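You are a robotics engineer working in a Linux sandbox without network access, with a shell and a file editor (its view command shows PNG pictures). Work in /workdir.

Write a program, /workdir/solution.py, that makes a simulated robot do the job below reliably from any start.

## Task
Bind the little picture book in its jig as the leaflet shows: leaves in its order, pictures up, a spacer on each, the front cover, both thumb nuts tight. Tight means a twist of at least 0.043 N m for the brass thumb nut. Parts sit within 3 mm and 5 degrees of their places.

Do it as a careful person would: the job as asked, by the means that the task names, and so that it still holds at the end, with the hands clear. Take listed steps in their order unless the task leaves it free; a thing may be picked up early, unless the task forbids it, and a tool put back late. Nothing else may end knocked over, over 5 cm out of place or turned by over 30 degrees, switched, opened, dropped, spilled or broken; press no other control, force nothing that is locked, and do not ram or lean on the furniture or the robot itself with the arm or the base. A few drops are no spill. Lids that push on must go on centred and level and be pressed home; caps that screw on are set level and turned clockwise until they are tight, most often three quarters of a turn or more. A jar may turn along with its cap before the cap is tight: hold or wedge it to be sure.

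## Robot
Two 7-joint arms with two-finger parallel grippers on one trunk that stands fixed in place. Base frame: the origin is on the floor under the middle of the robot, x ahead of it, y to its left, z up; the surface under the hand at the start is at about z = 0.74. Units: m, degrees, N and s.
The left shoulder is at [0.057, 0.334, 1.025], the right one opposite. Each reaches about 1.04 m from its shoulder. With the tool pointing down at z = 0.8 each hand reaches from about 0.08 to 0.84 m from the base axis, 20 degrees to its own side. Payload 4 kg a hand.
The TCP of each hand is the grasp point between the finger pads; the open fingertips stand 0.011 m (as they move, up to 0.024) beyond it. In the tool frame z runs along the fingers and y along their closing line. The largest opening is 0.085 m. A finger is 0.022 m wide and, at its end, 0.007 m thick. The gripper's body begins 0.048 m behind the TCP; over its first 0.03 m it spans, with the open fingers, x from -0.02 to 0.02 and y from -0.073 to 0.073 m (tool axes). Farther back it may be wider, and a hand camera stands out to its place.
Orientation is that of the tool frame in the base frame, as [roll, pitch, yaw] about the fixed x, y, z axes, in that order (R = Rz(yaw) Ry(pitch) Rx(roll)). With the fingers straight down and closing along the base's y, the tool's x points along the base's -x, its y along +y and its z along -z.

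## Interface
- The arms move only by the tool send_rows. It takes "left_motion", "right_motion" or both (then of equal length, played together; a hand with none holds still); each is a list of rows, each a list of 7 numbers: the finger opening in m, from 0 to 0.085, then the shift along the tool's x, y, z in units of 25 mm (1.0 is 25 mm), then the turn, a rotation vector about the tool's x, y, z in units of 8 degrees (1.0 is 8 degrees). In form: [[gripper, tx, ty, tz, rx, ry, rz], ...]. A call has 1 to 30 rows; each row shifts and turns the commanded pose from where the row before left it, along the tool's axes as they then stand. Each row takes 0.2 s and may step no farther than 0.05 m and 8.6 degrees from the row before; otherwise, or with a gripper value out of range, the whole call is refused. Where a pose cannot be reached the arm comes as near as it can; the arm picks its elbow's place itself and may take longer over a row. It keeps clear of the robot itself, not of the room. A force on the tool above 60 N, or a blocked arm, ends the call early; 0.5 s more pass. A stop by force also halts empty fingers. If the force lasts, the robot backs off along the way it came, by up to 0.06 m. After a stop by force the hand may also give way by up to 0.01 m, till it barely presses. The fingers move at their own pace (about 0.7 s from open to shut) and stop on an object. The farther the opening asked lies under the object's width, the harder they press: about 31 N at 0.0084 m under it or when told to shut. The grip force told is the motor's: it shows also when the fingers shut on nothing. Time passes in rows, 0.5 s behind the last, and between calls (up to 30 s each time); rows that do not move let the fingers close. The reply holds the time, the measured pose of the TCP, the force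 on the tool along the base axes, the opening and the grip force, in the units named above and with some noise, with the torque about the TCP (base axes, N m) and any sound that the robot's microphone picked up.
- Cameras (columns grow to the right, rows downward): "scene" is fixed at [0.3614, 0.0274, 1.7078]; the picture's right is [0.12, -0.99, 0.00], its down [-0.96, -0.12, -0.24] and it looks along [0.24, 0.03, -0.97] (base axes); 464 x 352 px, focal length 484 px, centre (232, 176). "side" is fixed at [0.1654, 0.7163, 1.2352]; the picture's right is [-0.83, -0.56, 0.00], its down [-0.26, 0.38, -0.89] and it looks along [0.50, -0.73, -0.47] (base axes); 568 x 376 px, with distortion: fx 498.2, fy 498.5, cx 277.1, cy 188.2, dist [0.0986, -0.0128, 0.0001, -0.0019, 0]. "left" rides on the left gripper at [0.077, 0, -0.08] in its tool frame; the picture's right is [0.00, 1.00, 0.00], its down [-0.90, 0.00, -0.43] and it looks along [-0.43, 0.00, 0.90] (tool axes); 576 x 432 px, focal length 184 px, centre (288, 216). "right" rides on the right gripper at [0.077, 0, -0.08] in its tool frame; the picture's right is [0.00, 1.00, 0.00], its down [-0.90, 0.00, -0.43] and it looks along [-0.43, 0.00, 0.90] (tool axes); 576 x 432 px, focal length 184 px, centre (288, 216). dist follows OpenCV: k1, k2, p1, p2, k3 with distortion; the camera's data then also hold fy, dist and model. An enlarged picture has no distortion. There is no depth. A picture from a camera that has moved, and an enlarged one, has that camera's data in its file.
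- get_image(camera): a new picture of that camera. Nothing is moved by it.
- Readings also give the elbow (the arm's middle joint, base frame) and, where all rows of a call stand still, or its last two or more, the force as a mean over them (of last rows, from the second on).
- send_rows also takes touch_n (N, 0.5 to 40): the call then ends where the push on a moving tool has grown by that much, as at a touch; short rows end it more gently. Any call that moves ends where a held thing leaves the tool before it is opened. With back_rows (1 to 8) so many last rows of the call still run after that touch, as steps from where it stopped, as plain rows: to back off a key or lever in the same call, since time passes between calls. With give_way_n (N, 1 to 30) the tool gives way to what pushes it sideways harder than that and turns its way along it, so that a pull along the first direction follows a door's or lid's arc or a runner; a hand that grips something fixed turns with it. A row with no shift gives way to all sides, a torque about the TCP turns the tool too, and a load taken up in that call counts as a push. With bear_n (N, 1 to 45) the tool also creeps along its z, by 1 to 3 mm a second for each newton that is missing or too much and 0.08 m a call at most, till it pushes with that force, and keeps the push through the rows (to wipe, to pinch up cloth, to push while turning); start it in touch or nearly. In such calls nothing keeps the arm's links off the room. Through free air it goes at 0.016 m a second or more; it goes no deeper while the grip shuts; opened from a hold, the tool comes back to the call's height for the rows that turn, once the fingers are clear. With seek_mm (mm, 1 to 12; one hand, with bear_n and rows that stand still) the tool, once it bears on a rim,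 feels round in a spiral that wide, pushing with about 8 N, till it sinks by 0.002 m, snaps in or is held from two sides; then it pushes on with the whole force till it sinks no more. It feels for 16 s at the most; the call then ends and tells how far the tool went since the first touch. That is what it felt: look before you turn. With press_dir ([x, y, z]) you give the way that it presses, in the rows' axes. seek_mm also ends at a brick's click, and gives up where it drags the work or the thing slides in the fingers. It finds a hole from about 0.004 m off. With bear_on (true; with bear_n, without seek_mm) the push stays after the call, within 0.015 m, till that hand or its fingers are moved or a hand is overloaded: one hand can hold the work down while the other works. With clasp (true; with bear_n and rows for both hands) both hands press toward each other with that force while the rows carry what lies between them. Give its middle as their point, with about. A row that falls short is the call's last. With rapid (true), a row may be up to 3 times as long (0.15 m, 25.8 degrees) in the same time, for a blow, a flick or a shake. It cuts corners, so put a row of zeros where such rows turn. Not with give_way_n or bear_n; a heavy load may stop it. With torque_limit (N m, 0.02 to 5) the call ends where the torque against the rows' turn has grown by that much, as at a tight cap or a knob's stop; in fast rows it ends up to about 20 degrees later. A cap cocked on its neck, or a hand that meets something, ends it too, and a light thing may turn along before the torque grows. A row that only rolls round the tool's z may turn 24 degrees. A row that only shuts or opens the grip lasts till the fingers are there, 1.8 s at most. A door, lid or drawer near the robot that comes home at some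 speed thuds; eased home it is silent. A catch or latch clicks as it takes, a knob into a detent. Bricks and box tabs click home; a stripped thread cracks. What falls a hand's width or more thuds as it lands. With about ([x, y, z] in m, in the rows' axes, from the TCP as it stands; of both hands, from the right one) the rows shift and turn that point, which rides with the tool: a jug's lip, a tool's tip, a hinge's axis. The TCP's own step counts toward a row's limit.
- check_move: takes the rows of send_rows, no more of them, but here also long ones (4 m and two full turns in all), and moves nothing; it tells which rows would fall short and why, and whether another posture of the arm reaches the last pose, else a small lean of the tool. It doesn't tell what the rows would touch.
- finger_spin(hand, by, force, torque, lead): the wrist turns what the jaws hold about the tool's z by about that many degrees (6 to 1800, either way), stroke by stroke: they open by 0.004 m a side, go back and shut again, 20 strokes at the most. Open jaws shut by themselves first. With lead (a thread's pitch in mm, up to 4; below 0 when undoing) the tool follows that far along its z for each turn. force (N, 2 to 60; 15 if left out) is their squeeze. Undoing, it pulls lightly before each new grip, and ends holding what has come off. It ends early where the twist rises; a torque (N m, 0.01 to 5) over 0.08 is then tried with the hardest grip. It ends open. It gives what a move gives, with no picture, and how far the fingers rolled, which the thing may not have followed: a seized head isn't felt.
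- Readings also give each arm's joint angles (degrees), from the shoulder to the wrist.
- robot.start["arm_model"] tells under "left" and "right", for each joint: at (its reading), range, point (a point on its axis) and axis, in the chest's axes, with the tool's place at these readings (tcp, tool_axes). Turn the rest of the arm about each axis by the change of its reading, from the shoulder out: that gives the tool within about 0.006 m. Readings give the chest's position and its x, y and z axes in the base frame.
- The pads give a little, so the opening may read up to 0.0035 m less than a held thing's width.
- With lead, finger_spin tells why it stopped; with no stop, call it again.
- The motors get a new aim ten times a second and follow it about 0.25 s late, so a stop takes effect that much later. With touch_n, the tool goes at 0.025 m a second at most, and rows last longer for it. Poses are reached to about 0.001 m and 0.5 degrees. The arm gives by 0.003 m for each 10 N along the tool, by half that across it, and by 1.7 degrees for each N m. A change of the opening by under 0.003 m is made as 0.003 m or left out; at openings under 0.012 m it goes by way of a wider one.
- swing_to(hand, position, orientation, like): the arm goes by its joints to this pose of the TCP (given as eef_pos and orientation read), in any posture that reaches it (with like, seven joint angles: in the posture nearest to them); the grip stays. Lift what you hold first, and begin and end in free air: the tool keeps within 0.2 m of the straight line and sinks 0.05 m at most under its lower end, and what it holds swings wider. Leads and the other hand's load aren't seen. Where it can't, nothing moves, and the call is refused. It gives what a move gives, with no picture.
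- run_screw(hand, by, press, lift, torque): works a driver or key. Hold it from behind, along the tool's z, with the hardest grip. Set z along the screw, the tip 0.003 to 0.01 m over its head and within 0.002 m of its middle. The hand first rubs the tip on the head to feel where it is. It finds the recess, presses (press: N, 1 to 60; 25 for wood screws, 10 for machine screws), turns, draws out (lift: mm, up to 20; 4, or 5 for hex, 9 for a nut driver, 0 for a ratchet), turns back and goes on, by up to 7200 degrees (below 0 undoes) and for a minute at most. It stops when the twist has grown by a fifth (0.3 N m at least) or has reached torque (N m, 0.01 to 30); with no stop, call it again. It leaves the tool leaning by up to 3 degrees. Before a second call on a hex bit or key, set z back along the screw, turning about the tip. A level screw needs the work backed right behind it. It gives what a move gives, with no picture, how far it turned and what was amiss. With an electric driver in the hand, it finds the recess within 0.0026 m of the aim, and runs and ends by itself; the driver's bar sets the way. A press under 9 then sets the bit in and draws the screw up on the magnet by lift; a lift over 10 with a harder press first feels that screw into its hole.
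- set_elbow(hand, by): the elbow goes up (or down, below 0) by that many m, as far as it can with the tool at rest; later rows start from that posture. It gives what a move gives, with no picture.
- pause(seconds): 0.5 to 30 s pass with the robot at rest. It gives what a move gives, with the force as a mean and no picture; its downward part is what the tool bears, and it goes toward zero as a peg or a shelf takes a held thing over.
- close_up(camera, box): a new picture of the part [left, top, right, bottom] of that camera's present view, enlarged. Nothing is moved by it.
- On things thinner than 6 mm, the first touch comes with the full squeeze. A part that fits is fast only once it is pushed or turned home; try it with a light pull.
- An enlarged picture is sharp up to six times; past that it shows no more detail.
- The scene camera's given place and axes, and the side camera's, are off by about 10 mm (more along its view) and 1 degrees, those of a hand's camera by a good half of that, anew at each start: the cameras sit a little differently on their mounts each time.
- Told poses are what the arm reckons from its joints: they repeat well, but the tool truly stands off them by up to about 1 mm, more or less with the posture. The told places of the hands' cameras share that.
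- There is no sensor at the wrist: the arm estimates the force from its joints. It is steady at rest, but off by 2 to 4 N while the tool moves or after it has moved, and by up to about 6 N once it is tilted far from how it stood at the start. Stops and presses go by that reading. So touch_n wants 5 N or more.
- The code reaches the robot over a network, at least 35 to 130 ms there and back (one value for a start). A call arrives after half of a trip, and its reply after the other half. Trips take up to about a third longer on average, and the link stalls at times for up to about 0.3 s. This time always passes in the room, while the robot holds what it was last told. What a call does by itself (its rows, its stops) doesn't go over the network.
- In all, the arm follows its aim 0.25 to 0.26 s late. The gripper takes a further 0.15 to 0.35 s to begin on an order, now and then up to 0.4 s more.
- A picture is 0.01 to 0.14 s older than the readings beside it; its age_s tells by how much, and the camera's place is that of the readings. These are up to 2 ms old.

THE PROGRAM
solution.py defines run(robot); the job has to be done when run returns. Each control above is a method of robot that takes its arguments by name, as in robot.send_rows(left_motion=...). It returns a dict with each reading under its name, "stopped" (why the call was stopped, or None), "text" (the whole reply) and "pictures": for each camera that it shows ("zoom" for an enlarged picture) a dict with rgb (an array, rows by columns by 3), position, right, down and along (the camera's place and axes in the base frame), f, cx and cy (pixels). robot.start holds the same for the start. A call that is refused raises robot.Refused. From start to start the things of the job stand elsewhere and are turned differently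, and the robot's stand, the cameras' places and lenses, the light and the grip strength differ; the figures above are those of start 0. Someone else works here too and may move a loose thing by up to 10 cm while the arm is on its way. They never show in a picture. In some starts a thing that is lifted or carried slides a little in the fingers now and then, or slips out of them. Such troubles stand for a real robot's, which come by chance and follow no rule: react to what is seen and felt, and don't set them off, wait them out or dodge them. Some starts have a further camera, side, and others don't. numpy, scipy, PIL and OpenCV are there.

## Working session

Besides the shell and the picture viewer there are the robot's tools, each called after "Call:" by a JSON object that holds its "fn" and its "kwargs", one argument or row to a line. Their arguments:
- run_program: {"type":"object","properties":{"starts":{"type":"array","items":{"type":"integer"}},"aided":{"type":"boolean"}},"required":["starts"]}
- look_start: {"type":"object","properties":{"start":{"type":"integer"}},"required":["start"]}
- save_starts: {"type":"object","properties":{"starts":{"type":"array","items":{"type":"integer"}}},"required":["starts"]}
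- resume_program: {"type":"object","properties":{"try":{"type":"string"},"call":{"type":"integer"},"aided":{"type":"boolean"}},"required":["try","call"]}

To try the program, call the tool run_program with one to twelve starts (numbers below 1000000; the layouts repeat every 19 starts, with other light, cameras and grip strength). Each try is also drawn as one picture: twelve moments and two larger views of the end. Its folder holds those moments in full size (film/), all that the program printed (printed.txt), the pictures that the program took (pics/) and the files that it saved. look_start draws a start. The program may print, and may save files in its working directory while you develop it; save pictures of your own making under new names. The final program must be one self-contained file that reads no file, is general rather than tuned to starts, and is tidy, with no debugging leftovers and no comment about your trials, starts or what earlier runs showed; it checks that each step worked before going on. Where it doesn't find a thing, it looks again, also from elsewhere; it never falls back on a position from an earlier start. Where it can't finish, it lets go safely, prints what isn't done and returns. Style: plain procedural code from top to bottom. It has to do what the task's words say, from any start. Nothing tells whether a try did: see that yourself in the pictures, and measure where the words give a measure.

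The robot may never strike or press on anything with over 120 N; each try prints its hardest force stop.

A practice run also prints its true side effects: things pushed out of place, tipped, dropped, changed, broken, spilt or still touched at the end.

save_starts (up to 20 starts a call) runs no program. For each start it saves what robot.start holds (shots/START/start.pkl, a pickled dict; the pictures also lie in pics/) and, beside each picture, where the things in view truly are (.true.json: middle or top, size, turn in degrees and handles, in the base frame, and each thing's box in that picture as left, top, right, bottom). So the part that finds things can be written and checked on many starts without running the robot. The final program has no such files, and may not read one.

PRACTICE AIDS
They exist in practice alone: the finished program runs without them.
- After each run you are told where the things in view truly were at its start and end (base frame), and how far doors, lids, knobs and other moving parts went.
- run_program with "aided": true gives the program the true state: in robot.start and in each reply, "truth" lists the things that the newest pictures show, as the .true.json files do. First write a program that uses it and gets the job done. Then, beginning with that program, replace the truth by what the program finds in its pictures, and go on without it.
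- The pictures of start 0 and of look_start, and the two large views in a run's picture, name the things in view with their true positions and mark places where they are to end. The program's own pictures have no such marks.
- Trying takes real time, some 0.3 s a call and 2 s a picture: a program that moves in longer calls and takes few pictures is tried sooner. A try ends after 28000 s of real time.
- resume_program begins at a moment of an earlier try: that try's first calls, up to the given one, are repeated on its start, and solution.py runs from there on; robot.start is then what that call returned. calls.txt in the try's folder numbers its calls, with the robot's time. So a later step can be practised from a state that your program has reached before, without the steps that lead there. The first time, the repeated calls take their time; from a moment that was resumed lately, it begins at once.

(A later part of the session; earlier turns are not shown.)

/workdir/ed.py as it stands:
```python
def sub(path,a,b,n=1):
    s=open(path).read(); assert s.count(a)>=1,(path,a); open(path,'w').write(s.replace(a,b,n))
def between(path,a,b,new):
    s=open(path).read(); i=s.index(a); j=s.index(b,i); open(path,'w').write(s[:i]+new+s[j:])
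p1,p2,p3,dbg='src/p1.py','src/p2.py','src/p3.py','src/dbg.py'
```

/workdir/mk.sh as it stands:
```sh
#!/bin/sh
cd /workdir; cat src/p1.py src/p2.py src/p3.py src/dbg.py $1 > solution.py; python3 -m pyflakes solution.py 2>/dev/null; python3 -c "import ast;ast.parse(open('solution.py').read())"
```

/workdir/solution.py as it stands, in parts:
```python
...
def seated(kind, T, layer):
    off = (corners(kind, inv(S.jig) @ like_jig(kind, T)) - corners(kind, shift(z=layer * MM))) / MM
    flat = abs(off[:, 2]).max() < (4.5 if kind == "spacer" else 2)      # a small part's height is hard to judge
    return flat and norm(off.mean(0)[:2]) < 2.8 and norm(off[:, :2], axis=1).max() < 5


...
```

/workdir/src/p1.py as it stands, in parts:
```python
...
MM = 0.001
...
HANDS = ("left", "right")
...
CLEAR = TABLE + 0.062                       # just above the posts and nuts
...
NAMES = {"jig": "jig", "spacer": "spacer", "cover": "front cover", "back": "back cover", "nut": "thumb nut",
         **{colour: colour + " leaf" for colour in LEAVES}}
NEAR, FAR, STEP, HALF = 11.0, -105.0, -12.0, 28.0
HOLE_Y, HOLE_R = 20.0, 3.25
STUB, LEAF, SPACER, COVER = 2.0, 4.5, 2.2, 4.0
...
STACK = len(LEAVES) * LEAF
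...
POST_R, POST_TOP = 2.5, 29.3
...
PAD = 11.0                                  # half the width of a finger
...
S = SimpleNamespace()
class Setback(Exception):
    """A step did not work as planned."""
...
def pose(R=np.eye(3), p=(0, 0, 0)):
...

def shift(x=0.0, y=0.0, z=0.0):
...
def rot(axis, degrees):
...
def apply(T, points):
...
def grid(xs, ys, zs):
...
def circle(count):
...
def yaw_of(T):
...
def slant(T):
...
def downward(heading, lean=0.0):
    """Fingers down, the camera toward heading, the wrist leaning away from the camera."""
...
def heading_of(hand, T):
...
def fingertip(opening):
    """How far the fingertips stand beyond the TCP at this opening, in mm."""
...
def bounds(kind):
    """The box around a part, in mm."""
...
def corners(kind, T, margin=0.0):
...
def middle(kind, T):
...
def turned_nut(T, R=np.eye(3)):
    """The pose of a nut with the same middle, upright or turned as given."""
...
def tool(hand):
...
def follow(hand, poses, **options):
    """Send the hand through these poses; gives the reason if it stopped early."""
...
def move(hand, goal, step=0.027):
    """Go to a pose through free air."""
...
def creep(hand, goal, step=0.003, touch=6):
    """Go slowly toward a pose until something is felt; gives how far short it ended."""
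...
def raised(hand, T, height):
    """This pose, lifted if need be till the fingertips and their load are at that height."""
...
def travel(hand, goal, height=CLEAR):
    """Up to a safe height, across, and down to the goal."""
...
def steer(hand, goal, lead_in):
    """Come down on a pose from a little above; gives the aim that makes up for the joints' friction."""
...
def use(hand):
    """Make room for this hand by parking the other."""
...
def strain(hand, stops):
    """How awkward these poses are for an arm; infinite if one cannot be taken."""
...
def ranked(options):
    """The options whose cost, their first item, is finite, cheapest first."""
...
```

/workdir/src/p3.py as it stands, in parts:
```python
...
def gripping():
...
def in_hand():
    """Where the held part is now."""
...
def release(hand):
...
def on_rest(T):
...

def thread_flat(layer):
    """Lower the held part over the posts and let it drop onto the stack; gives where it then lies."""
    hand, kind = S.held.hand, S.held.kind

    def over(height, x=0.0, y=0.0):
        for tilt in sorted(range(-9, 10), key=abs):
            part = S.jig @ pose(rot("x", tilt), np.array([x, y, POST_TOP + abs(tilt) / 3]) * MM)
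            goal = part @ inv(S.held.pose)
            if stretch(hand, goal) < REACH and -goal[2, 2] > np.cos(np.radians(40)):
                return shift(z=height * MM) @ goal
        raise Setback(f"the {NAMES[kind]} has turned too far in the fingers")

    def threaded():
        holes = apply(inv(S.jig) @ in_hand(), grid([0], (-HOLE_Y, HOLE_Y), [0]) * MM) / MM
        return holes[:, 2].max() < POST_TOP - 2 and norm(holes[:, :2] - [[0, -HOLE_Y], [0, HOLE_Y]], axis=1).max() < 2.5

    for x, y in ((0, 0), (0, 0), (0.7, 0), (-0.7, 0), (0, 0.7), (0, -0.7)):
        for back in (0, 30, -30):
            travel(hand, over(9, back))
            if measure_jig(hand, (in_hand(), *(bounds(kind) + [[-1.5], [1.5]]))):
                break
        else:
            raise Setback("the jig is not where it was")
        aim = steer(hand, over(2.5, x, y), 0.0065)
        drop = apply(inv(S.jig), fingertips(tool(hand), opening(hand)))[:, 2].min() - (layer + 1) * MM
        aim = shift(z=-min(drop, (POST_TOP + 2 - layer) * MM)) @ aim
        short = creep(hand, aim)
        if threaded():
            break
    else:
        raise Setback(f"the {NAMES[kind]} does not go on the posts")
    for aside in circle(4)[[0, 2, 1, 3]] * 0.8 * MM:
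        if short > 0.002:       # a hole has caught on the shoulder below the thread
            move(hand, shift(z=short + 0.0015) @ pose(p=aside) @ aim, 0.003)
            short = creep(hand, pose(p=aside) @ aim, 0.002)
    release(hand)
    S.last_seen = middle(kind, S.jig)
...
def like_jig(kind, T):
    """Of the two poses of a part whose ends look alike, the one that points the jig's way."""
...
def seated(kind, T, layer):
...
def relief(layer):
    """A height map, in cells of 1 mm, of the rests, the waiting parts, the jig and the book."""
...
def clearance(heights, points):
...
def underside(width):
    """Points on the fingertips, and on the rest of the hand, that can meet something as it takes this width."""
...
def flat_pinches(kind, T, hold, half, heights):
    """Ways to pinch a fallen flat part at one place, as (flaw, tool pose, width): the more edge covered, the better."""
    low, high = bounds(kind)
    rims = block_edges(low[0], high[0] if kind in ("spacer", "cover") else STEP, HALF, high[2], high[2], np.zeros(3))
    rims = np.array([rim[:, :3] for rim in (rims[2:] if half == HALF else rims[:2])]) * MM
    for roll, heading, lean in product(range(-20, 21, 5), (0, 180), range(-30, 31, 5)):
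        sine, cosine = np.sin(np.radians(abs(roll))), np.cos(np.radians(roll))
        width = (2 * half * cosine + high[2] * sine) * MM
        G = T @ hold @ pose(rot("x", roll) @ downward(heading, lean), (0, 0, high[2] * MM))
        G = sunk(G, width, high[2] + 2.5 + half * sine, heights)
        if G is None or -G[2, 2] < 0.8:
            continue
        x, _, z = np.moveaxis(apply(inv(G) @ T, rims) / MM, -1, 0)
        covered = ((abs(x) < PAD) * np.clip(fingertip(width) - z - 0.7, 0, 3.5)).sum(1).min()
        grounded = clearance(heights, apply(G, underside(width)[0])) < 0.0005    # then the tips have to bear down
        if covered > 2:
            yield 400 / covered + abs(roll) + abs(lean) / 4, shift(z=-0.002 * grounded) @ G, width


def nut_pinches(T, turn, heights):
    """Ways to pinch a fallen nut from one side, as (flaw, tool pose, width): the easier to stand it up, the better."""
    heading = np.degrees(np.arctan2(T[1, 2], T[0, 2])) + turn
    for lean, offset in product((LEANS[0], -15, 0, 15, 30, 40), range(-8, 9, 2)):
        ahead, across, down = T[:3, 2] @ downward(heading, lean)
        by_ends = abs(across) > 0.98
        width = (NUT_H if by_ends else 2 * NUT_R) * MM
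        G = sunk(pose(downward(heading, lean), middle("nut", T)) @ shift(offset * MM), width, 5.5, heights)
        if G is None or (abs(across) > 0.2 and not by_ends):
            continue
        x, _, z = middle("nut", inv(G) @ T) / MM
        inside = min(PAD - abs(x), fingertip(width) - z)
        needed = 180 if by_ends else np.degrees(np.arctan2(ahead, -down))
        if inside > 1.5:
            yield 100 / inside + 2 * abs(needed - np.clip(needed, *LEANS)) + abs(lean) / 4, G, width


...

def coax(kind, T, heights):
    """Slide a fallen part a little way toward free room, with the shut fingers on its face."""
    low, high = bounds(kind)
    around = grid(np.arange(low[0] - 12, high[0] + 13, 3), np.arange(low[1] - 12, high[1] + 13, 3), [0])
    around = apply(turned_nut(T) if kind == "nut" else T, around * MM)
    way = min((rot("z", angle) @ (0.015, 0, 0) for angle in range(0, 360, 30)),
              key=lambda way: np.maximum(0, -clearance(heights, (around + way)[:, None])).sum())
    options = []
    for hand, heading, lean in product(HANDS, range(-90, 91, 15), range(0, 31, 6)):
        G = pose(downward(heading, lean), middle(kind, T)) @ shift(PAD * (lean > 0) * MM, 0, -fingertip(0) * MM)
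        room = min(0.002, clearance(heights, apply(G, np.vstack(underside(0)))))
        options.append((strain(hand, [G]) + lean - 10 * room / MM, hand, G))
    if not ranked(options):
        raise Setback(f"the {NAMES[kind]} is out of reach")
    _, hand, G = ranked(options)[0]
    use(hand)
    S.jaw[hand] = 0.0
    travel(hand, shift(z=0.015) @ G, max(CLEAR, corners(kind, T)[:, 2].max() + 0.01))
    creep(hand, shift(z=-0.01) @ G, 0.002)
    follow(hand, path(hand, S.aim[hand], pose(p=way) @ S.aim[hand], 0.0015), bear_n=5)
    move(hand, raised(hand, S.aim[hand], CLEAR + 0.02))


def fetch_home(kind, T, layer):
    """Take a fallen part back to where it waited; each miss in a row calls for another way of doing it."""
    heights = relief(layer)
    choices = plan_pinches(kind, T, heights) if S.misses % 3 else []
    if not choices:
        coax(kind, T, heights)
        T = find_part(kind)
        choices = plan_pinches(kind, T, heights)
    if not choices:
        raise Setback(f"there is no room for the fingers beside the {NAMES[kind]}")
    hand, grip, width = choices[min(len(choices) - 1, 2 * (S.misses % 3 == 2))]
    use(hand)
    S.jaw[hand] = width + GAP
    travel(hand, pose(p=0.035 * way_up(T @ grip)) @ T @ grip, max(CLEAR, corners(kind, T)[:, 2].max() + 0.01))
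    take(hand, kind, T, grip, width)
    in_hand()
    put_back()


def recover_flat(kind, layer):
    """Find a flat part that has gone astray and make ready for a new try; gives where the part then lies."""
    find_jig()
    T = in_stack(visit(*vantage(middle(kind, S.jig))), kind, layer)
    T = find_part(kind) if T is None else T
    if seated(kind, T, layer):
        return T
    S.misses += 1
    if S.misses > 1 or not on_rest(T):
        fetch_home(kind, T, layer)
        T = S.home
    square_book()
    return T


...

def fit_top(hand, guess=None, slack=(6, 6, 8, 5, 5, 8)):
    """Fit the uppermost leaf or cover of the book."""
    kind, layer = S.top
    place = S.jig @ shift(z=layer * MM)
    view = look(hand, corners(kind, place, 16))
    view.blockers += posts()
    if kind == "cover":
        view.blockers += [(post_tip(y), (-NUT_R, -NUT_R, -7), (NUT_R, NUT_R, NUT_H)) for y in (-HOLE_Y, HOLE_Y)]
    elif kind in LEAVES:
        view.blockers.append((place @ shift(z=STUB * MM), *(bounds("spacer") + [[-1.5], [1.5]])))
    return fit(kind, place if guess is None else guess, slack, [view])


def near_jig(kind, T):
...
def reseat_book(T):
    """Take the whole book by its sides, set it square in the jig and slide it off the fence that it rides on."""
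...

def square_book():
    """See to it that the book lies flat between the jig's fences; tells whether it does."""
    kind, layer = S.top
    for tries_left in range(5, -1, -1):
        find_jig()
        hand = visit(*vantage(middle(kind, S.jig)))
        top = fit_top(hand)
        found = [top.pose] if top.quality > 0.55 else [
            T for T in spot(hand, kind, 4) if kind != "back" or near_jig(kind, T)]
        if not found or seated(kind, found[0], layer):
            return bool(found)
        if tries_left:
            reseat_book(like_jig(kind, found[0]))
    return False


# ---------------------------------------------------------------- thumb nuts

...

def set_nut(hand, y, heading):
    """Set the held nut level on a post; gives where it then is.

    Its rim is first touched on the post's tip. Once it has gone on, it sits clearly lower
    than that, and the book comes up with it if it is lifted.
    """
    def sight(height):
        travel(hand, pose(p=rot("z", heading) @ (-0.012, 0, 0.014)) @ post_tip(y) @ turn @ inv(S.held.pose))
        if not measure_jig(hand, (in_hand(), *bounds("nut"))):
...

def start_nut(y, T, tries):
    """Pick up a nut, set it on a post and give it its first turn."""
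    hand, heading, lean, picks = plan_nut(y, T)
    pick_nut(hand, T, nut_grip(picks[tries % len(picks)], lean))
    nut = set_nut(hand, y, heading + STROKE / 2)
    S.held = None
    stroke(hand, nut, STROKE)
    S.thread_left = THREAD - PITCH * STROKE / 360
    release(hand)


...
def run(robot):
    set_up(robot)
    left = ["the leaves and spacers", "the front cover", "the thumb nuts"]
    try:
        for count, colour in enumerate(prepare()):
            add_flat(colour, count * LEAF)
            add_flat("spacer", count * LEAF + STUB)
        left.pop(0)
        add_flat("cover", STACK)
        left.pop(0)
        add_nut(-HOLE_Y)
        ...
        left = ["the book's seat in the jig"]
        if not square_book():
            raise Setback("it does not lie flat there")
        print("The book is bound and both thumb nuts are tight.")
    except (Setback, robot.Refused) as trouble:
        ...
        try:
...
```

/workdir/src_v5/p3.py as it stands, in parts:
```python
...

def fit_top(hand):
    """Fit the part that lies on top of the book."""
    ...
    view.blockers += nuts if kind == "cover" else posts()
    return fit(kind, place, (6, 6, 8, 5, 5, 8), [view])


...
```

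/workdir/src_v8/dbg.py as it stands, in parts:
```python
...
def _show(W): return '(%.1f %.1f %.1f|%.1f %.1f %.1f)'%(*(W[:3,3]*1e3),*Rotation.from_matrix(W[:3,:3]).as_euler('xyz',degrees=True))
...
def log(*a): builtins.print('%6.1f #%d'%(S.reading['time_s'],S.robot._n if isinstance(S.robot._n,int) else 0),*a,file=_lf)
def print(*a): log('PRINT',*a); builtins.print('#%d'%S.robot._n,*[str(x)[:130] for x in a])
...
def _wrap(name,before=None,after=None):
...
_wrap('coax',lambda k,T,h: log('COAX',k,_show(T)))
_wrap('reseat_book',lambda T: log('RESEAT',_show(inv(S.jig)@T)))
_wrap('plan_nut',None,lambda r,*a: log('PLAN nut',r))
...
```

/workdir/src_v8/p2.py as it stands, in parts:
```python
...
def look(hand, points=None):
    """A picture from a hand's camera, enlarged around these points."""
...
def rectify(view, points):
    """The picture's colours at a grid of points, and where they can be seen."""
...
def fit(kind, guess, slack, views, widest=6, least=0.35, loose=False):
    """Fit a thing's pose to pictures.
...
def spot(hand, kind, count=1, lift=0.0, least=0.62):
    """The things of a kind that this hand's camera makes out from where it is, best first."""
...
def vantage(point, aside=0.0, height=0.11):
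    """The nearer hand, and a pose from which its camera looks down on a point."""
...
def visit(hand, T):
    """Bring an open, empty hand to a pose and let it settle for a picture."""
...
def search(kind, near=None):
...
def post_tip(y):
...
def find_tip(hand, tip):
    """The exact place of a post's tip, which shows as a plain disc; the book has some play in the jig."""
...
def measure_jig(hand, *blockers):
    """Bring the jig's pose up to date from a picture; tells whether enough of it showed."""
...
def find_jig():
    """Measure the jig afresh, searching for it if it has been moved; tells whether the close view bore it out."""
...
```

```bash
cd /workdir && cat > /tmp/e.py <<'E'
exec(open('/workdir/ed.py').read())
between(p3,'def set_nut(hand, y, heading):','def start_nut(','''def cover_picture(hand):
    """The colours around the cover's punched end, and where they can be seen."""
    face = apply(S.jig, grid(range(-60, 16), range(-32, 33), [STACK + COVER]) * MM)
    colours, seen = rectify(look(hand, face), face.reshape(76, 65, 3))
    return np.log(colours + 6), seen


def set_nut(hand, y, heading):
    """Set the held nut level on a post; gives where it then is.

    Its rim is first touched on the post's tip. Once it has gone on, it sits clearly lower
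    than that, and the book comes along if it is drawn away.
    """
    def sight(height):
        if not measure_jig(hand, (in_hand(), *bounds("nut"))):
            raise Setback("the jig is not where it was")
        if norm((S.held.pose - as_picked)[:3, 3]) > 0.002:
            raise Setback("the thumb nut has slid in the fingers")
        return find_tip(hand, pose(p=(*post_tip(y)[:2, 3], height)))

    def lower(tip, aside, above):
        goal = shift(z=above) @ tip @ pose(p=rot("z", heading) @ (*aside, 0) * MM) @ turn @ inv(S.held.pose)
        creep(hand, shift(z=-above - 0.006) @ steer(hand, goal, 0.006), 0.001)
        if not gripping():
            raise Setback("the thumb nut has left the fingers")
        return pose(p=(tool(hand) @ S.held.pose)[:3, 3])

    def draw_away():
        touching = S.aim[hand]
        travel(hand, lookout)
        if np.mean(norm(cover_picture(hand)[0] - before, axis=-1)[seen] > 0.5) > 0.25:
            move(hand, raised(hand, touching, CLEAR))
            creep(hand, touching, 0.002)
            release(hand)
            raise Setback("the book came along with the thumb nut")

    as_picked = S.held.pose
    turn = pose(rot("z", heading - heading_of(hand, S.aim[hand]) + yaw_of(S.aim[hand] @ as_picked)))
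    lookout = pose(p=rot("z", heading) @ (-0.012, 0, 0.014)) @ post_tip(y) @ turn @ inv(as_picked)
    travel(hand, lookout)
    before, seen = cover_picture(hand)
    for aside in ((0, 0), (0, 0), (0.8, 0), (-0.8, 0), (0, 0.8), (0, -0.8)):
        height = post_tip(y)[2, 3]
        rim = lower(sight(height), (0, 4.4), 0.003)[2, 3]
        draw_away()
        if abs(rim - height) < 0.0028:
            nut = lower(sight(rim), aside, 0.0015)
            if nut[2, 3] < rim - 0.0012:
                return nut
            draw_away()
    raise Setback("the thumb nut does not go on the post")


''')
between(p3,'def square_book():','# ---------------------------------------------------------------- thumb nuts','''def square_book():
    """See to it that the book, as far as it is stacked, lies flat between the jig's fences."""
    kind, layer = S.top
    for aside in (0, 0, 0.05, -0.05, 0, 0.05, -0.05):
        find_jig()
        hand = visit(*vantage(middle(kind, S.jig), aside))
        top = fit_top(hand)
        found = [top.pose] if top.quality > 0.55 else [
            T for T in spot(hand, kind, 4) if kind != "back" or near_jig(kind, T)]
        if found and seated(kind, found[0], layer):
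            return
        if found:
            reseat_book(like_jig(kind, found[0]))
    raise Setback(f"the book does not lie flat in the jig with the {NAMES[kind]} on top")


''')
sub(p3,'''        if not square_book():
            raise Setback("it does not lie flat there")
''','''        square_book()
''')
sub(p3,'def fit_top(hand, guess=None, slack=(6, 6, 8, 5, 5, 8)):','def fit_top(hand):')
sub(p3,'    return fit(kind, place if guess is None else guess, slack, [view])','    return fit(kind, place, (6, 6, 8, 5, 5, 8), [view])')
between(p3,'def coax(kind, T, heights):','def fetch_home(','''def rub(kind, T, point, ways, heights):
    """Draw a part through these shifts, with the shut fingers on a point of its face."""
    options = []
    for hand, heading, lean in product(HANDS, range(-90, 91, 15), range(0, 31, 6)):
        G = pose(downward(heading, lean), point) @ shift(PAD * (lean > 0) * MM, 0, -fingertip(0) * MM)
        room = min(0.002, clearance(heights, apply(G, np.vstack(underside(0)))))
        options.append((strain(hand, [G]) + lean - 10 * room / MM, hand, G))
    if not ranked(options):
        raise Setback(f"the {NAMES[kind]} is out of reach")
    _, hand, G = ranked(options)[0]
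    use(hand)
    S.jaw[hand] = 0.0
    travel(hand, shift(z=0.015) @ G, max(CLEAR, corners(kind, T)[:, 2].max() + 0.01))
    creep(hand, shift(z=-0.01) @ G, 0.002)
    follow(hand, [pose(p=way) @ S.aim[hand] for way in ways], bear_n=5)
    move(hand, raised(hand, S.aim[hand], CLEAR + 0.02))


def coax(kind, T, heights):
    """Slide a fallen part a little way toward free room."""
    low, high = bounds(kind)
    around = grid(np.arange(low[0] - 12, high[0] + 13, 3), np.arange(low[1] - 12, high[1] + 13, 3), [0])
    around = apply(turned_nut(T) if kind == "nut" else T, around * MM)
    way = min((rot("z", angle) @ (0.015, 0, 0) for angle in range(0, 360, 30)),
              key=lambda way: np.maximum(0, -clearance(heights, (around + way)[:, None])).sum())
    rub(kind, T, middle(kind, T), np.linspace(way / 10, way, 10), heights)


def settle(kind, T, layer):
    """Work a part off the shoulders of the posts, in widening circles."""
    circles = np.tile(circle(8), (2, 1)) * np.linspace(1, 2, 16)[:, None] * MM
    rub(kind, T, apply(T, (0, 0, STUB * MM)), circles, relief(layer))


''')
sub(p3,'''    S.misses += 1
    if S.misses > 1 or not on_rest(T):
''','''    if rubs and threaded(like_jig(kind, T)):
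        settle(kind, T, layer)
        return recover_flat(kind, layer, rubs - 1)
    S.misses += 1
    if S.misses > 1 or not on_rest(T):
''')
sub(p3,'def recover_flat(kind, layer):','def recover_flat(kind, layer, rubs=3):')
between(p3,'    def threaded():','    for x, y in ((0, 0), (0, 0), (0.7, 0)','')
sub(p3,'        if threaded():\n','        if threaded(in_hand()):\n')
sub(p3,'def thread_flat(layer):','''def threaded(T):
    """Is a flat part in this pose face up with both holes on the posts?"""
    holes = apply(inv(S.jig) @ T, grid([0], (-HOLE_Y, HOLE_Y), [0]) * MM) / MM
    off = norm(holes[:, :2] - [[0, -HOLE_Y], [0, HOLE_Y]], axis=1).max()
    return slant(T) < 30 and holes[:, 2].max() < POST_TOP - 2 and off < 2.5


def thread_flat(layer):''')
between(p3,'''        x, _, z = np.moveaxis(apply(inv(G) @ T, rims) / MM, -1, 0)
''','def nut_pinches(','''        tips = apply(G, underside(width)[0])
        grounded = clearance(heights, tips) < 0.0005        # then the tips have to bear down
        if grounded and half == HALF and tips[:, 2].min() > S.jig[2, 3] - 0.0004:
            G, grounded = shift(z=0.0012) @ G, False        # but astride the book they would pinch it too
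        x, _, z = np.moveaxis(apply(inv(G) @ T, rims) / MM, -1, 0)
        covered = ((abs(x) < PAD) * np.clip(fingertip(width) - z - 0.7, 0, 3.5)).sum(1).min()
        if covered > 2:
            yield 400 / covered + abs(roll) + abs(lean) / 4, shift(z=-0.002 * grounded) @ G, width


''')
sub(dbg,"_wrap('reseat_book'","""_wrap('settle',lambda k,T,l: log('SETTLE',k,_show(inv(S.jig)@T)))
_cpic=[]
def _cpl(r,h):
    _cnt[0]+=1; cv2.imwrite('fits/%03d_cover.png'%_cnt[0],np.clip((np.exp(r[0])-6)*r[1][...,None],0,255).astype(np.uint8)[:,:,::-1])
    if sys._getframe(2).f_code.co_name=='set_nut': _cpic[:]=r; log('COVERPIC',_cnt[0])
    else: log('COVERDIFF',_cnt[0],'%.2f'%np.mean(norm(r[0]-_cpic[0],axis=-1)[_cpic[1]]>.5))
_wrap('cover_picture',None,_cpl)
_wrap('reseat_book'""")
E
python3 /tmp/e.py; ./mk.sh; awk '/STEP spacer 15.5/{f=1} /TAKE fetch/{f=0} f' runs/046_start145/log.txt | cut -c1-200 | sed -n 16,50p; grep -h "EXAMINED [sbpgyc]" runs/039*/log.txt runs/04*/log.txt | grep " 7[789][0-9]\.[0-9]|" | cut -c1-100
```

```text
 297.8 #290 fit112 in_hand spacer q 1.00 n 100 (661.3 -61.6 800.7|-0.0 -0.0 89.6) d (0.1 -0.0 0.1|0.1 -0.1 -0.0) jig: (0.6 -0.5 38.4|-0.0 -0.0 -0.2)
 297.8 #291 fit113 measure_jig jig q 1.00 n 112 (660.4 -62.6 761.9|-0.0 -0.0 89.9) d (-0.4 0.3 -0.5|-0.0 -0.0 0.1)
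 298.8 #292   mv r 1 (660.4 -62.4 817.2|179.9 1.0 90.3) err [ 0.21 -0.58  0.43] F [0.5, -0.9, 0.1] w 0.056 17.4  
 299.9 #293   mv r 3 (660.8 -62.0 810.1|180.0 1.0 90.3) err [ 0.61 -0.18 -0.17] F [-0.9, -0.4, 0.2] w 0.056 18.1  
 301.2 #294   mv r 4 (659.7 -61.5 799.0|180.0 1.0 90.3) err [0.06 0.17 0.31] F [0.3, -1.1, 1.6] w 0.056 18.0 {'touch_n': 6} 
 301.2 #295 fit114 in_hand spacer q 1.00 n 67 (660.3 -62.4 782.5|0.0 -0.0 90.1) d (-0.0 -0.0 -0.1|0.0 0.0 -0.0) jig: (0.2 0.1 20.7|0.0 -0.0 0.2)
 301.2 #295 RELEASE spacer (659.9 -62.3 782.3|0.1 0.1 90.1) slant 0
 302.7 #296   mv r 2 (659.5 -61.7 798.5|180.0 1.0 90.3) err [-0.15 -0.05 -0.22] F [-0.2, -1.5, 0.1] w 0.0664 0.0  
 304.0 #297   mv r 4 (659.1 -60.4 830.7|179.9 0.9 90.3) err [-0.53  1.25 -0.13] F [-0.1, -1.2, -1.7] w 0.0664 0.0  
 304.0 #298 fit115 measure_jig jig q 0.98 n 198 (660.4 -62.4 761.9|-0.0 -0.1 89.9) d (0.3 0.1 -0.0|-0.0 -0.1 -0.0)
 304.0 #299 fit116 in_stack spacer q 1.00 n 84 (660.0 -62.4 782.4|0.1 -1.4 90.1) d (-0.0 0.3 5.0|0.1 -1.4 0.2) jig: (-0.0 0.3 20.5|0.1 -1.4 0.2)
 306.6 #300   mv r 9 (603.2 -130.3 878.1|179.9 -0.0 20.6) err [-0.91  0.13  0.08] F [-0.8, -0.4, -0.9] w 0.0851 0.1  
 307.3 #301   mv r 1 (603.5 -130.3 877.2|180.0 0.1 20.6) err [-0.52  0.12 -0.82] F [-0.6, -2.1, -0.2] w 0.0851 0.1  
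 307.3 #302 fit117 measure_jig jig q 1.00 n 238 (661.1 -61.6 762.2|-0.0 -0.0 89.9) d (0.7 -0.7 0.4|-0.0 -0.0 -0.0)
 308.3 #303   mv r 2 (606.5 -86.5 872.6|-179.9 0.2 24.3) err [ 0.03 -0.07 -0.72] F [-0.4, -1.3, -0.2] w 0.0851 0.1  
 309.1 #304   mv r 1 (606.6 -86.5 872.9|-179.9 0.1 24.3) err [ 0.13 -0.06 -0.35] F [-0.9, -0.9, -0.3] w 0.0851 0.0  
 309.1 #305 fit118 in_stack spacer q 0.96 n 90 (660.2 -62.3 782.6|-0.3 -0.0 90.2) d (-0.6 0.9 4.8|-0.3 -0.0 0.3) jig: (-0.6 0.9 20.3|-0.3 -0.0 0.3)
 309.9 #306   mv r 1 (605.7 -86.8 900.4|-179.8 0.0 24.2) err [-0.07  0.57  0.4 ] F [-0.5, -0.1, -1.1] w 0.0851 0.1  
 310.7 #307   mv r 1 (605.7 -86.9 899.9|-179.9 0.1 24.3) err [-0.06  0.42 -0.14] F [-0.7, -0.3, -0.6] w 0.0851 0.0  
 310.7 #308 wide308
 310.7 #309 fit119 spot spacer q 0.88 n 116 (660.2 -62.3 782.5|-0.1 -0.0 90.2) d (0.7 -1.7 28.7|-0.1 -0.0 0.2) jig: (-0.6 0.9 20.3|-0.1 -0.0 0.3)
 310.7 #309 fit120 spot spacer q 0.89 n 116 (660.2 -62.3 782.9|-1.5 0.2 90.2) d (0.7 -1.7 29.1|-1.5 0.2 0.2) jig: (-0.6 0.9 20.7|-1.5 0.2 0.3)
 312.2 #310   mv r 1 (605.9 -86.9 892.7|-179.9 0.2 24.3) err [ 0.35  0.15 -0.91] F [-0.2, -0.6, 0.9] w 0.0851 0.0  
 312.9 #311   mv r 1 (606.0 -86.7 893.1|-179.9 0.1 24.3) err [ 0.41  0.33 -0.42] F [-0.3, -0.7, 0.9] w 0.0851 0.0  
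 312.9 #312 fit121 examine spacer q 0.82 n 76 (660.1 -62.1 783.4|-3.0 -0.7 90.2) d (0.2 0.1 0.9|-2.9 -0.7 -0.0) jig: (-0.4 1.0 21.1|-3.0 -0.7 0.3)
 314.2 #313   mv r 3 (580.7 -31.7 893.4|179.8 -0.1 24.3) err [-0.09  0.7  -0.21] F [-1.3, -0.4, 0.0] w 0.0851 0.1  
 314.9 #314   mv r 1 (580.7 -32.0 893.3|180.0 -0.2 24.3) err [-0.08  0.33 -0.29] F [-1.4, -0.4, 0.0] w 0.0851 0.1  
 314.9 #315 fit122 examine spacer q 0.82 n 148 (660.0 -62.0 784.2|-0.9 -9.2 90.4) d (0.1 0.1 0.8|2.2 -8.4 -0.2) jig: (-0.4 1.1 22.0|-0.9 -9.2 0.5)
 316.6 #316   mv r 5 (630.2 -141.8 893.7|-179.9 -0.2 24.3) err [-0.12 -0.1   0.09] F [0.2, 0.6, 0.0] w 0.0851 0.1  
 317.4 #317   mv r 1 (630.1 -141.6 893.6|179.9 -0.2 24.3) err [-0.21  0.11 -0.02] F [0.5, 0.0, -0.1] w 0.0851 0.1  
 317.4 #318 fit123 examine spacer q 0.69 n 190 (660.1 -62.0 784.0|-0.6 -9.1 90.3) d (-0.1 -0.1 -0.2|0.3 0.1 -0.1) jig: (-0.4 1.0 21.8|-0.6 -9.1 0.4)
 317.4 #318 EXAMINED spacer ('(660.1 -62.0 784.0|-0.6 -9.1 90.3)', 'axis', array([-0.01, -0.16,  0.99]))
 321.0 #319   mv r 10 (659.3 -65.4 836.2|179.4 -9.0 90.4) err [-0.31  0.12 -0.03] F [0.0, -0.5, -0.1] w 0.0633 0.2  
 370.5 #343 EXAMINED cover ('(610.7 37.4 781.8|-0.6 -1.0 89.8)', 'axis', array([-0.01, -0.02,  1.  ]
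 208.1 #197 EXAMINED spacer ('(610.3 -13.3 776.3|10.2 -3.6 88.7)', 'axis', array([ 0.17, -0.07,  0.9
 255.6 #262 EXAMINED spacer ('(610.1 -13.1 774.5|11.9 -17.5 86.3)', 'axis', array([ 0.19, -0.31,  0.
 457.6 #440 EXAMINED spacer ('(610.0 -13.5 783.0|-0.4 -7.6 90.1)', 'axis', array([-0.01, -0.13,  0.9
 297.1 #253 EXAMINED green ('(709.7 -12.7 782.5|-0.2 -6.6 90.2)', 'axis', array([-0.  , -0.12,  0.99
 333.5 #310 EXAMINED yellow ('(659.7 -62.1 782.2|-0.1 -3.5 90.1)', 'axis', array([-0.  , -0.06,  1. 
 353.1 #344 EXAMINED cover ('(609.3 37.6 781.9|0.3 -1.0 90.1)', 'axis', array([ 0.01, -0.02,  1.  ])
 254.2 #242 EXAMINED spacer ('(659.4 -14.6 781.8|-0.1 -1.4 90.1)', 'axis', array([-0.  , -0.02,  1. 
 370.7 #350 EXAMINED cover ('(660.6 -61.7 781.5|-0.1 -1.4 89.9)', 'axis', array([-0.  , -0.02,  1.  
 437.0 #411 EXAMINED cover ('(659.7 -62.7 781.1|-0.1 -1.1 89.2)', 'axis', array([-0.  , -0.02,  1.  
 325.1 #327 EXAMINED spacer ('(611.2 86.2 782.7|-0.7 2.3 89.7)', 'axis', array([-0.01,  0.04,  1.  ]
 401.0 #363 EXAMINED cover ('(609.8 -12.8 782.5|0.0 -0.8 90.2)', 'axis', array([ 0.  , -0.01,  1.  ]
 364.7 #355 EXAMINED cover ('(610.7 87.7 782.4|-0.3 -1.8 89.6)', 'axis', array([-0.01, -0.03,  1.  ]
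 469.8 #466 EXAMINED cover ('(611.0 87.8 781.9|0.0 -1.8 89.8)', 'axis', array([ 0.  , -0.03,  1.  ])
 344.9 #316 EXAMINED yellow ('(660.3 85.7 782.2|0.1 -3.5 89.7)', 'axis', array([ 0.  , -0.06,  1.  ]
 317.4 #318 EXAMINED spacer ('(660.1 -62.0 784.0|-0.6 -9.1 90.3)', 'axis', array([-0.01, -0.16,  0.9
 348.4 #354 EXAMINED cover ('(611.6 87.2 782.0|-0.3 -1.3 90.1)', 'axis', array([-0.  , -0.02,  1.  ]
 356.1 #308 EXAMINED yellow ('(761.0 -10.1 783.5|-0.1 -4.1 90.1)', 'axis', array([-0.  , -0.07,  1. 
```

```bash
cd /workdir && cat > /tmp/t4.py <<'E'
import re,glob,numpy as np
rows=[]
for f in sorted(glob.glob('runs/03[5-9]*/log.txt')+glob.glob('runs/04*/log.txt')):
    layer=None
    for l in open(f):
        m=re.search(r'STEP spacer ([\d.]+)',l)
        if m: layer=float(m[1])
        m=re.search(r'in_stack spacer q ([\d.]+).*jig: \(([-\d. ]+)\|([-\d. ]+)\)',l)
        if m and float(m[1])>.65 and layer:
            p=np.array(m[2].split(),float); a=np.array(m[3].split(),float)
            rows.append((p[2]-layer,abs(p[2]-layer)+abs(a[0])*28/57+abs(a[1])*10.5/57,layer,f[5:-8],a))
d=np.array([r[:2] for r in rows]); print(len(d)); print(np.histogram(d[:,0],np.arange(-4,7,.5))); print(np.histogram(d[:,1],np.arange(0,7,.5)))
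for r in rows:
    if r[1]>2.5: print('%.1f %.1f'%r[:2],*r[2:])
E
python3 /tmp/t4.py; grep -l "EXAMINED yellow ('(660.3 85.7" runs/04*/log.txt;  awk '/STEP yellow/{f=1} /EXAMINED/{f=0} f' runs/046_start144/log.txt | cut -c1-180 | sed -n 17,32p
```

```text
282
(array([  0,   0,   1,   0,   0,   2,   2,  13, 202,  41,   6,   3,   1,
         0,   1,   0,   1,   3,   3,   1,   0]), array([-4. , -3.5, -3. , -2.5, -2. , -1.5, -1. , -0.5,  0. ,  0.5,  1. ,
        1.5,  2. ,  2.5,  3. ,  3.5,  4. ,  4.5,  5. ,  5.5,  6. ,  6.5]))
(array([106, 131,  23,   5,   3,   2,   0,   2,   0,   2,   3,   2,   0]), array([0. , 0.5, 1. , 1.5, 2. , 2.5, 3. , 3.5, 4. , 4.5, 5. , 5.5, 6. ,
       6.5]))
1.7 3.0 11.0 035_start46 [ 2.   1.5 -0.5]
2.4 2.8 2.0 035_start52 [0.6 0.8 1.9]
12.6 13.0 6.5 038_start78 [ 0.7  0.4 -0. ]
4.0 6.0 6.5 038_start86 [-3.9  0.3 -0.5]
5.5 6.5 2.0 038_start88 [-1.9 -0.5  0.3]
13.5 13.9 6.5 038_start91 [-0.3 -1.2  0.1]
5.1 5.5 15.5 039_start102 [-0.1 -1.7 -0. ]
5.1 5.9 15.5 039_start102 [-1.6  0.2 -0.1]
3.4 3.6 15.5 039_start110 [-0.3  0.2  0.2]
-2.8 3.6 2.0 040_start115 [ 1.2  1.2 -0.3]
4.9 5.2 15.5 040_start120 [-0.2  0.9  0.1]
4.5 4.5 15.5 040_start120 [ 0.  -0.1  0.1]
5.0 5.3 15.5 046_start145 [ 0.1 -1.4  0.2]
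4.8 4.9 15.5 046_start145 [-0.3 -0.   0.3]
runs/046_start144/log.txt
 322.8 #289 fit132 measure_jig jig q 1.00 n 102 (660.3 86.0 761.5|0.0 0.0 89.8) d (-0.3 -0.1 0.1|0.0 0.0 0.0)
 324.0 #290   mv l 1 (659.6 62.8 817.1|180.0 -1.1 -89.9) err [-0.19  0.06  0.15] F [0.6, 2.0, 0.8] w 0.0559 18.0  
 325.2 #291   mv l 3 (660.1 63.1 809.8|179.9 -1.0 -89.8) err [ 0.31  0.36 -0.65] F [0.7, 1.9, 1.1] w 0.0559 17.7  
 326.8 #292   mv l 5 (659.4 62.5 799.2|-179.8 -0.9 -89.9) err [-0.11  0.08  1.9 ] F [3.0, 2.3, 2.9] w 0.0559 17.7 {'touch_n': 6} 
 326.8 #293 fit133 in_hand yellow q 0.98 n 270 (659.8 85.6 782.0|-0.1 -0.6 89.7) d (-0.0 -0.1 -0.0|0.2 -0.3 -0.2) jig: (-0.5 0.4 20.5|-0.1 -0.6 -0.2)
 326.8 #293 RELEASE yellow (660.1 85.8 782.2|-0.2 -0.6 89.6) slant 1
 328.4 #294   mv l 2 (659.8 62.3 797.3|179.7 -1.1 -89.9) err [ 0.3  -0.13 -0.19] F [3.3, 2.5, 0.1] w 0.0665 0.0  
 329.9 #295   mv l 4 (658.9 61.2 831.2|179.7 -1.1 -89.9) err [-0.63 -1.21  0.3 ] F [2.8, 0.2, -1.6] w 0.0665 0.0  
 329.9 #296 fit134 measure_jig jig q 1.00 n 203 (660.5 86.1 761.6|0.0 0.0 89.8) d (0.0 -0.2 0.1|0.0 0.0 -0.0)
 329.9 #297 fit135 in_stack yellow q 0.98 n 297 (660.3 85.7 781.8|0.0 -3.2 89.7) d (-0.4 0.2 6.7|0.0 -3.2 -0.1) jig: (-0.4 0.2 20.2|0.0 -3.2 -0.1)
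 332.7 #298   mv l 9 (605.7 65.7 877.1|179.9 0.0 -25.9) err [-0.72  0.3  -0.62] F [3.7, 1.7, 0.2] w 0.0852 0.2  
 333.6 #299   mv l 1 (606.0 65.4 877.4|179.9 0.1 -26.0) err [-0.35 -0.03 -0.26] F [3.4, 1.7, 1.3] w 0.0852 0.1  
 333.6 #300 fit136 measure_jig jig q 1.00 n 238 (660.5 86.2 761.8|0.0 0.0 89.8) d (0.1 -0.0 0.3|0.0 0.0 0.0)
 334.6 #301   mv l 1 (606.1 65.3 874.1|179.9 0.1 -26.0) err [-0.33 -0.21  0.02] F [2.8, 1.8, 2.0] w 0.0852 0.1  
 335.4 #302   mv l 1 (606.6 65.1 873.8|179.9 0.1 -26.0) err [ 0.21 -0.38 -0.28] F [2.5, 1.6, 1.9] w 0.0852 0.0  
 335.4 #303 fit137 in_stack yellow q 1.00 n 303 (660.2 85.7 781.5|0.1 -3.1 89.7) d (-0.4 0.2 6.2|0.1 -3.1 -0.1) jig: (-0.4 0.2 19.7|0.1 -3.1 -0.1)
```

```bash
cd /workdir && python3 - <<'E'
exec(open('/workdir/ed.py').read())
sub(p3,'(4.5 if kind == "spacer" else 2)      #','(3 if kind == "spacer" else 2)        #')
E
cat > src/e19.py <<'E'

_rel=release; _rng=np.random.default_rng()
def release(hand):
    if sys._getframe(1).f_code.co_name=='thread_flat' and (S.held.kind=='cover' or _rng.random()<.5):
        z=(inv(S.jig)@tool(hand)@S.held.pose)[2,3]; a=_rng.random()*6.28
        move(hand,shift(z=0.0225-z)@S.aim[hand],.003)
        follow(hand,[shift(1.4*MM*np.cos(a),1.4*MM*np.sin(a))@S.aim[hand]]); log('HANG')
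    _rel(hand)
_once=set()
def _allow(y):
    ok=y in _once; _once.add(y); return ok
E
./mk.sh src/e19.py; sed -i 's/if nut\[2, 3\] < rim - 0.0012:/if nut[2, 3] < rim - 0.0012 and _allow(y):/' solution.py; grep -c "_allow" solution.py
```

```text
2
```

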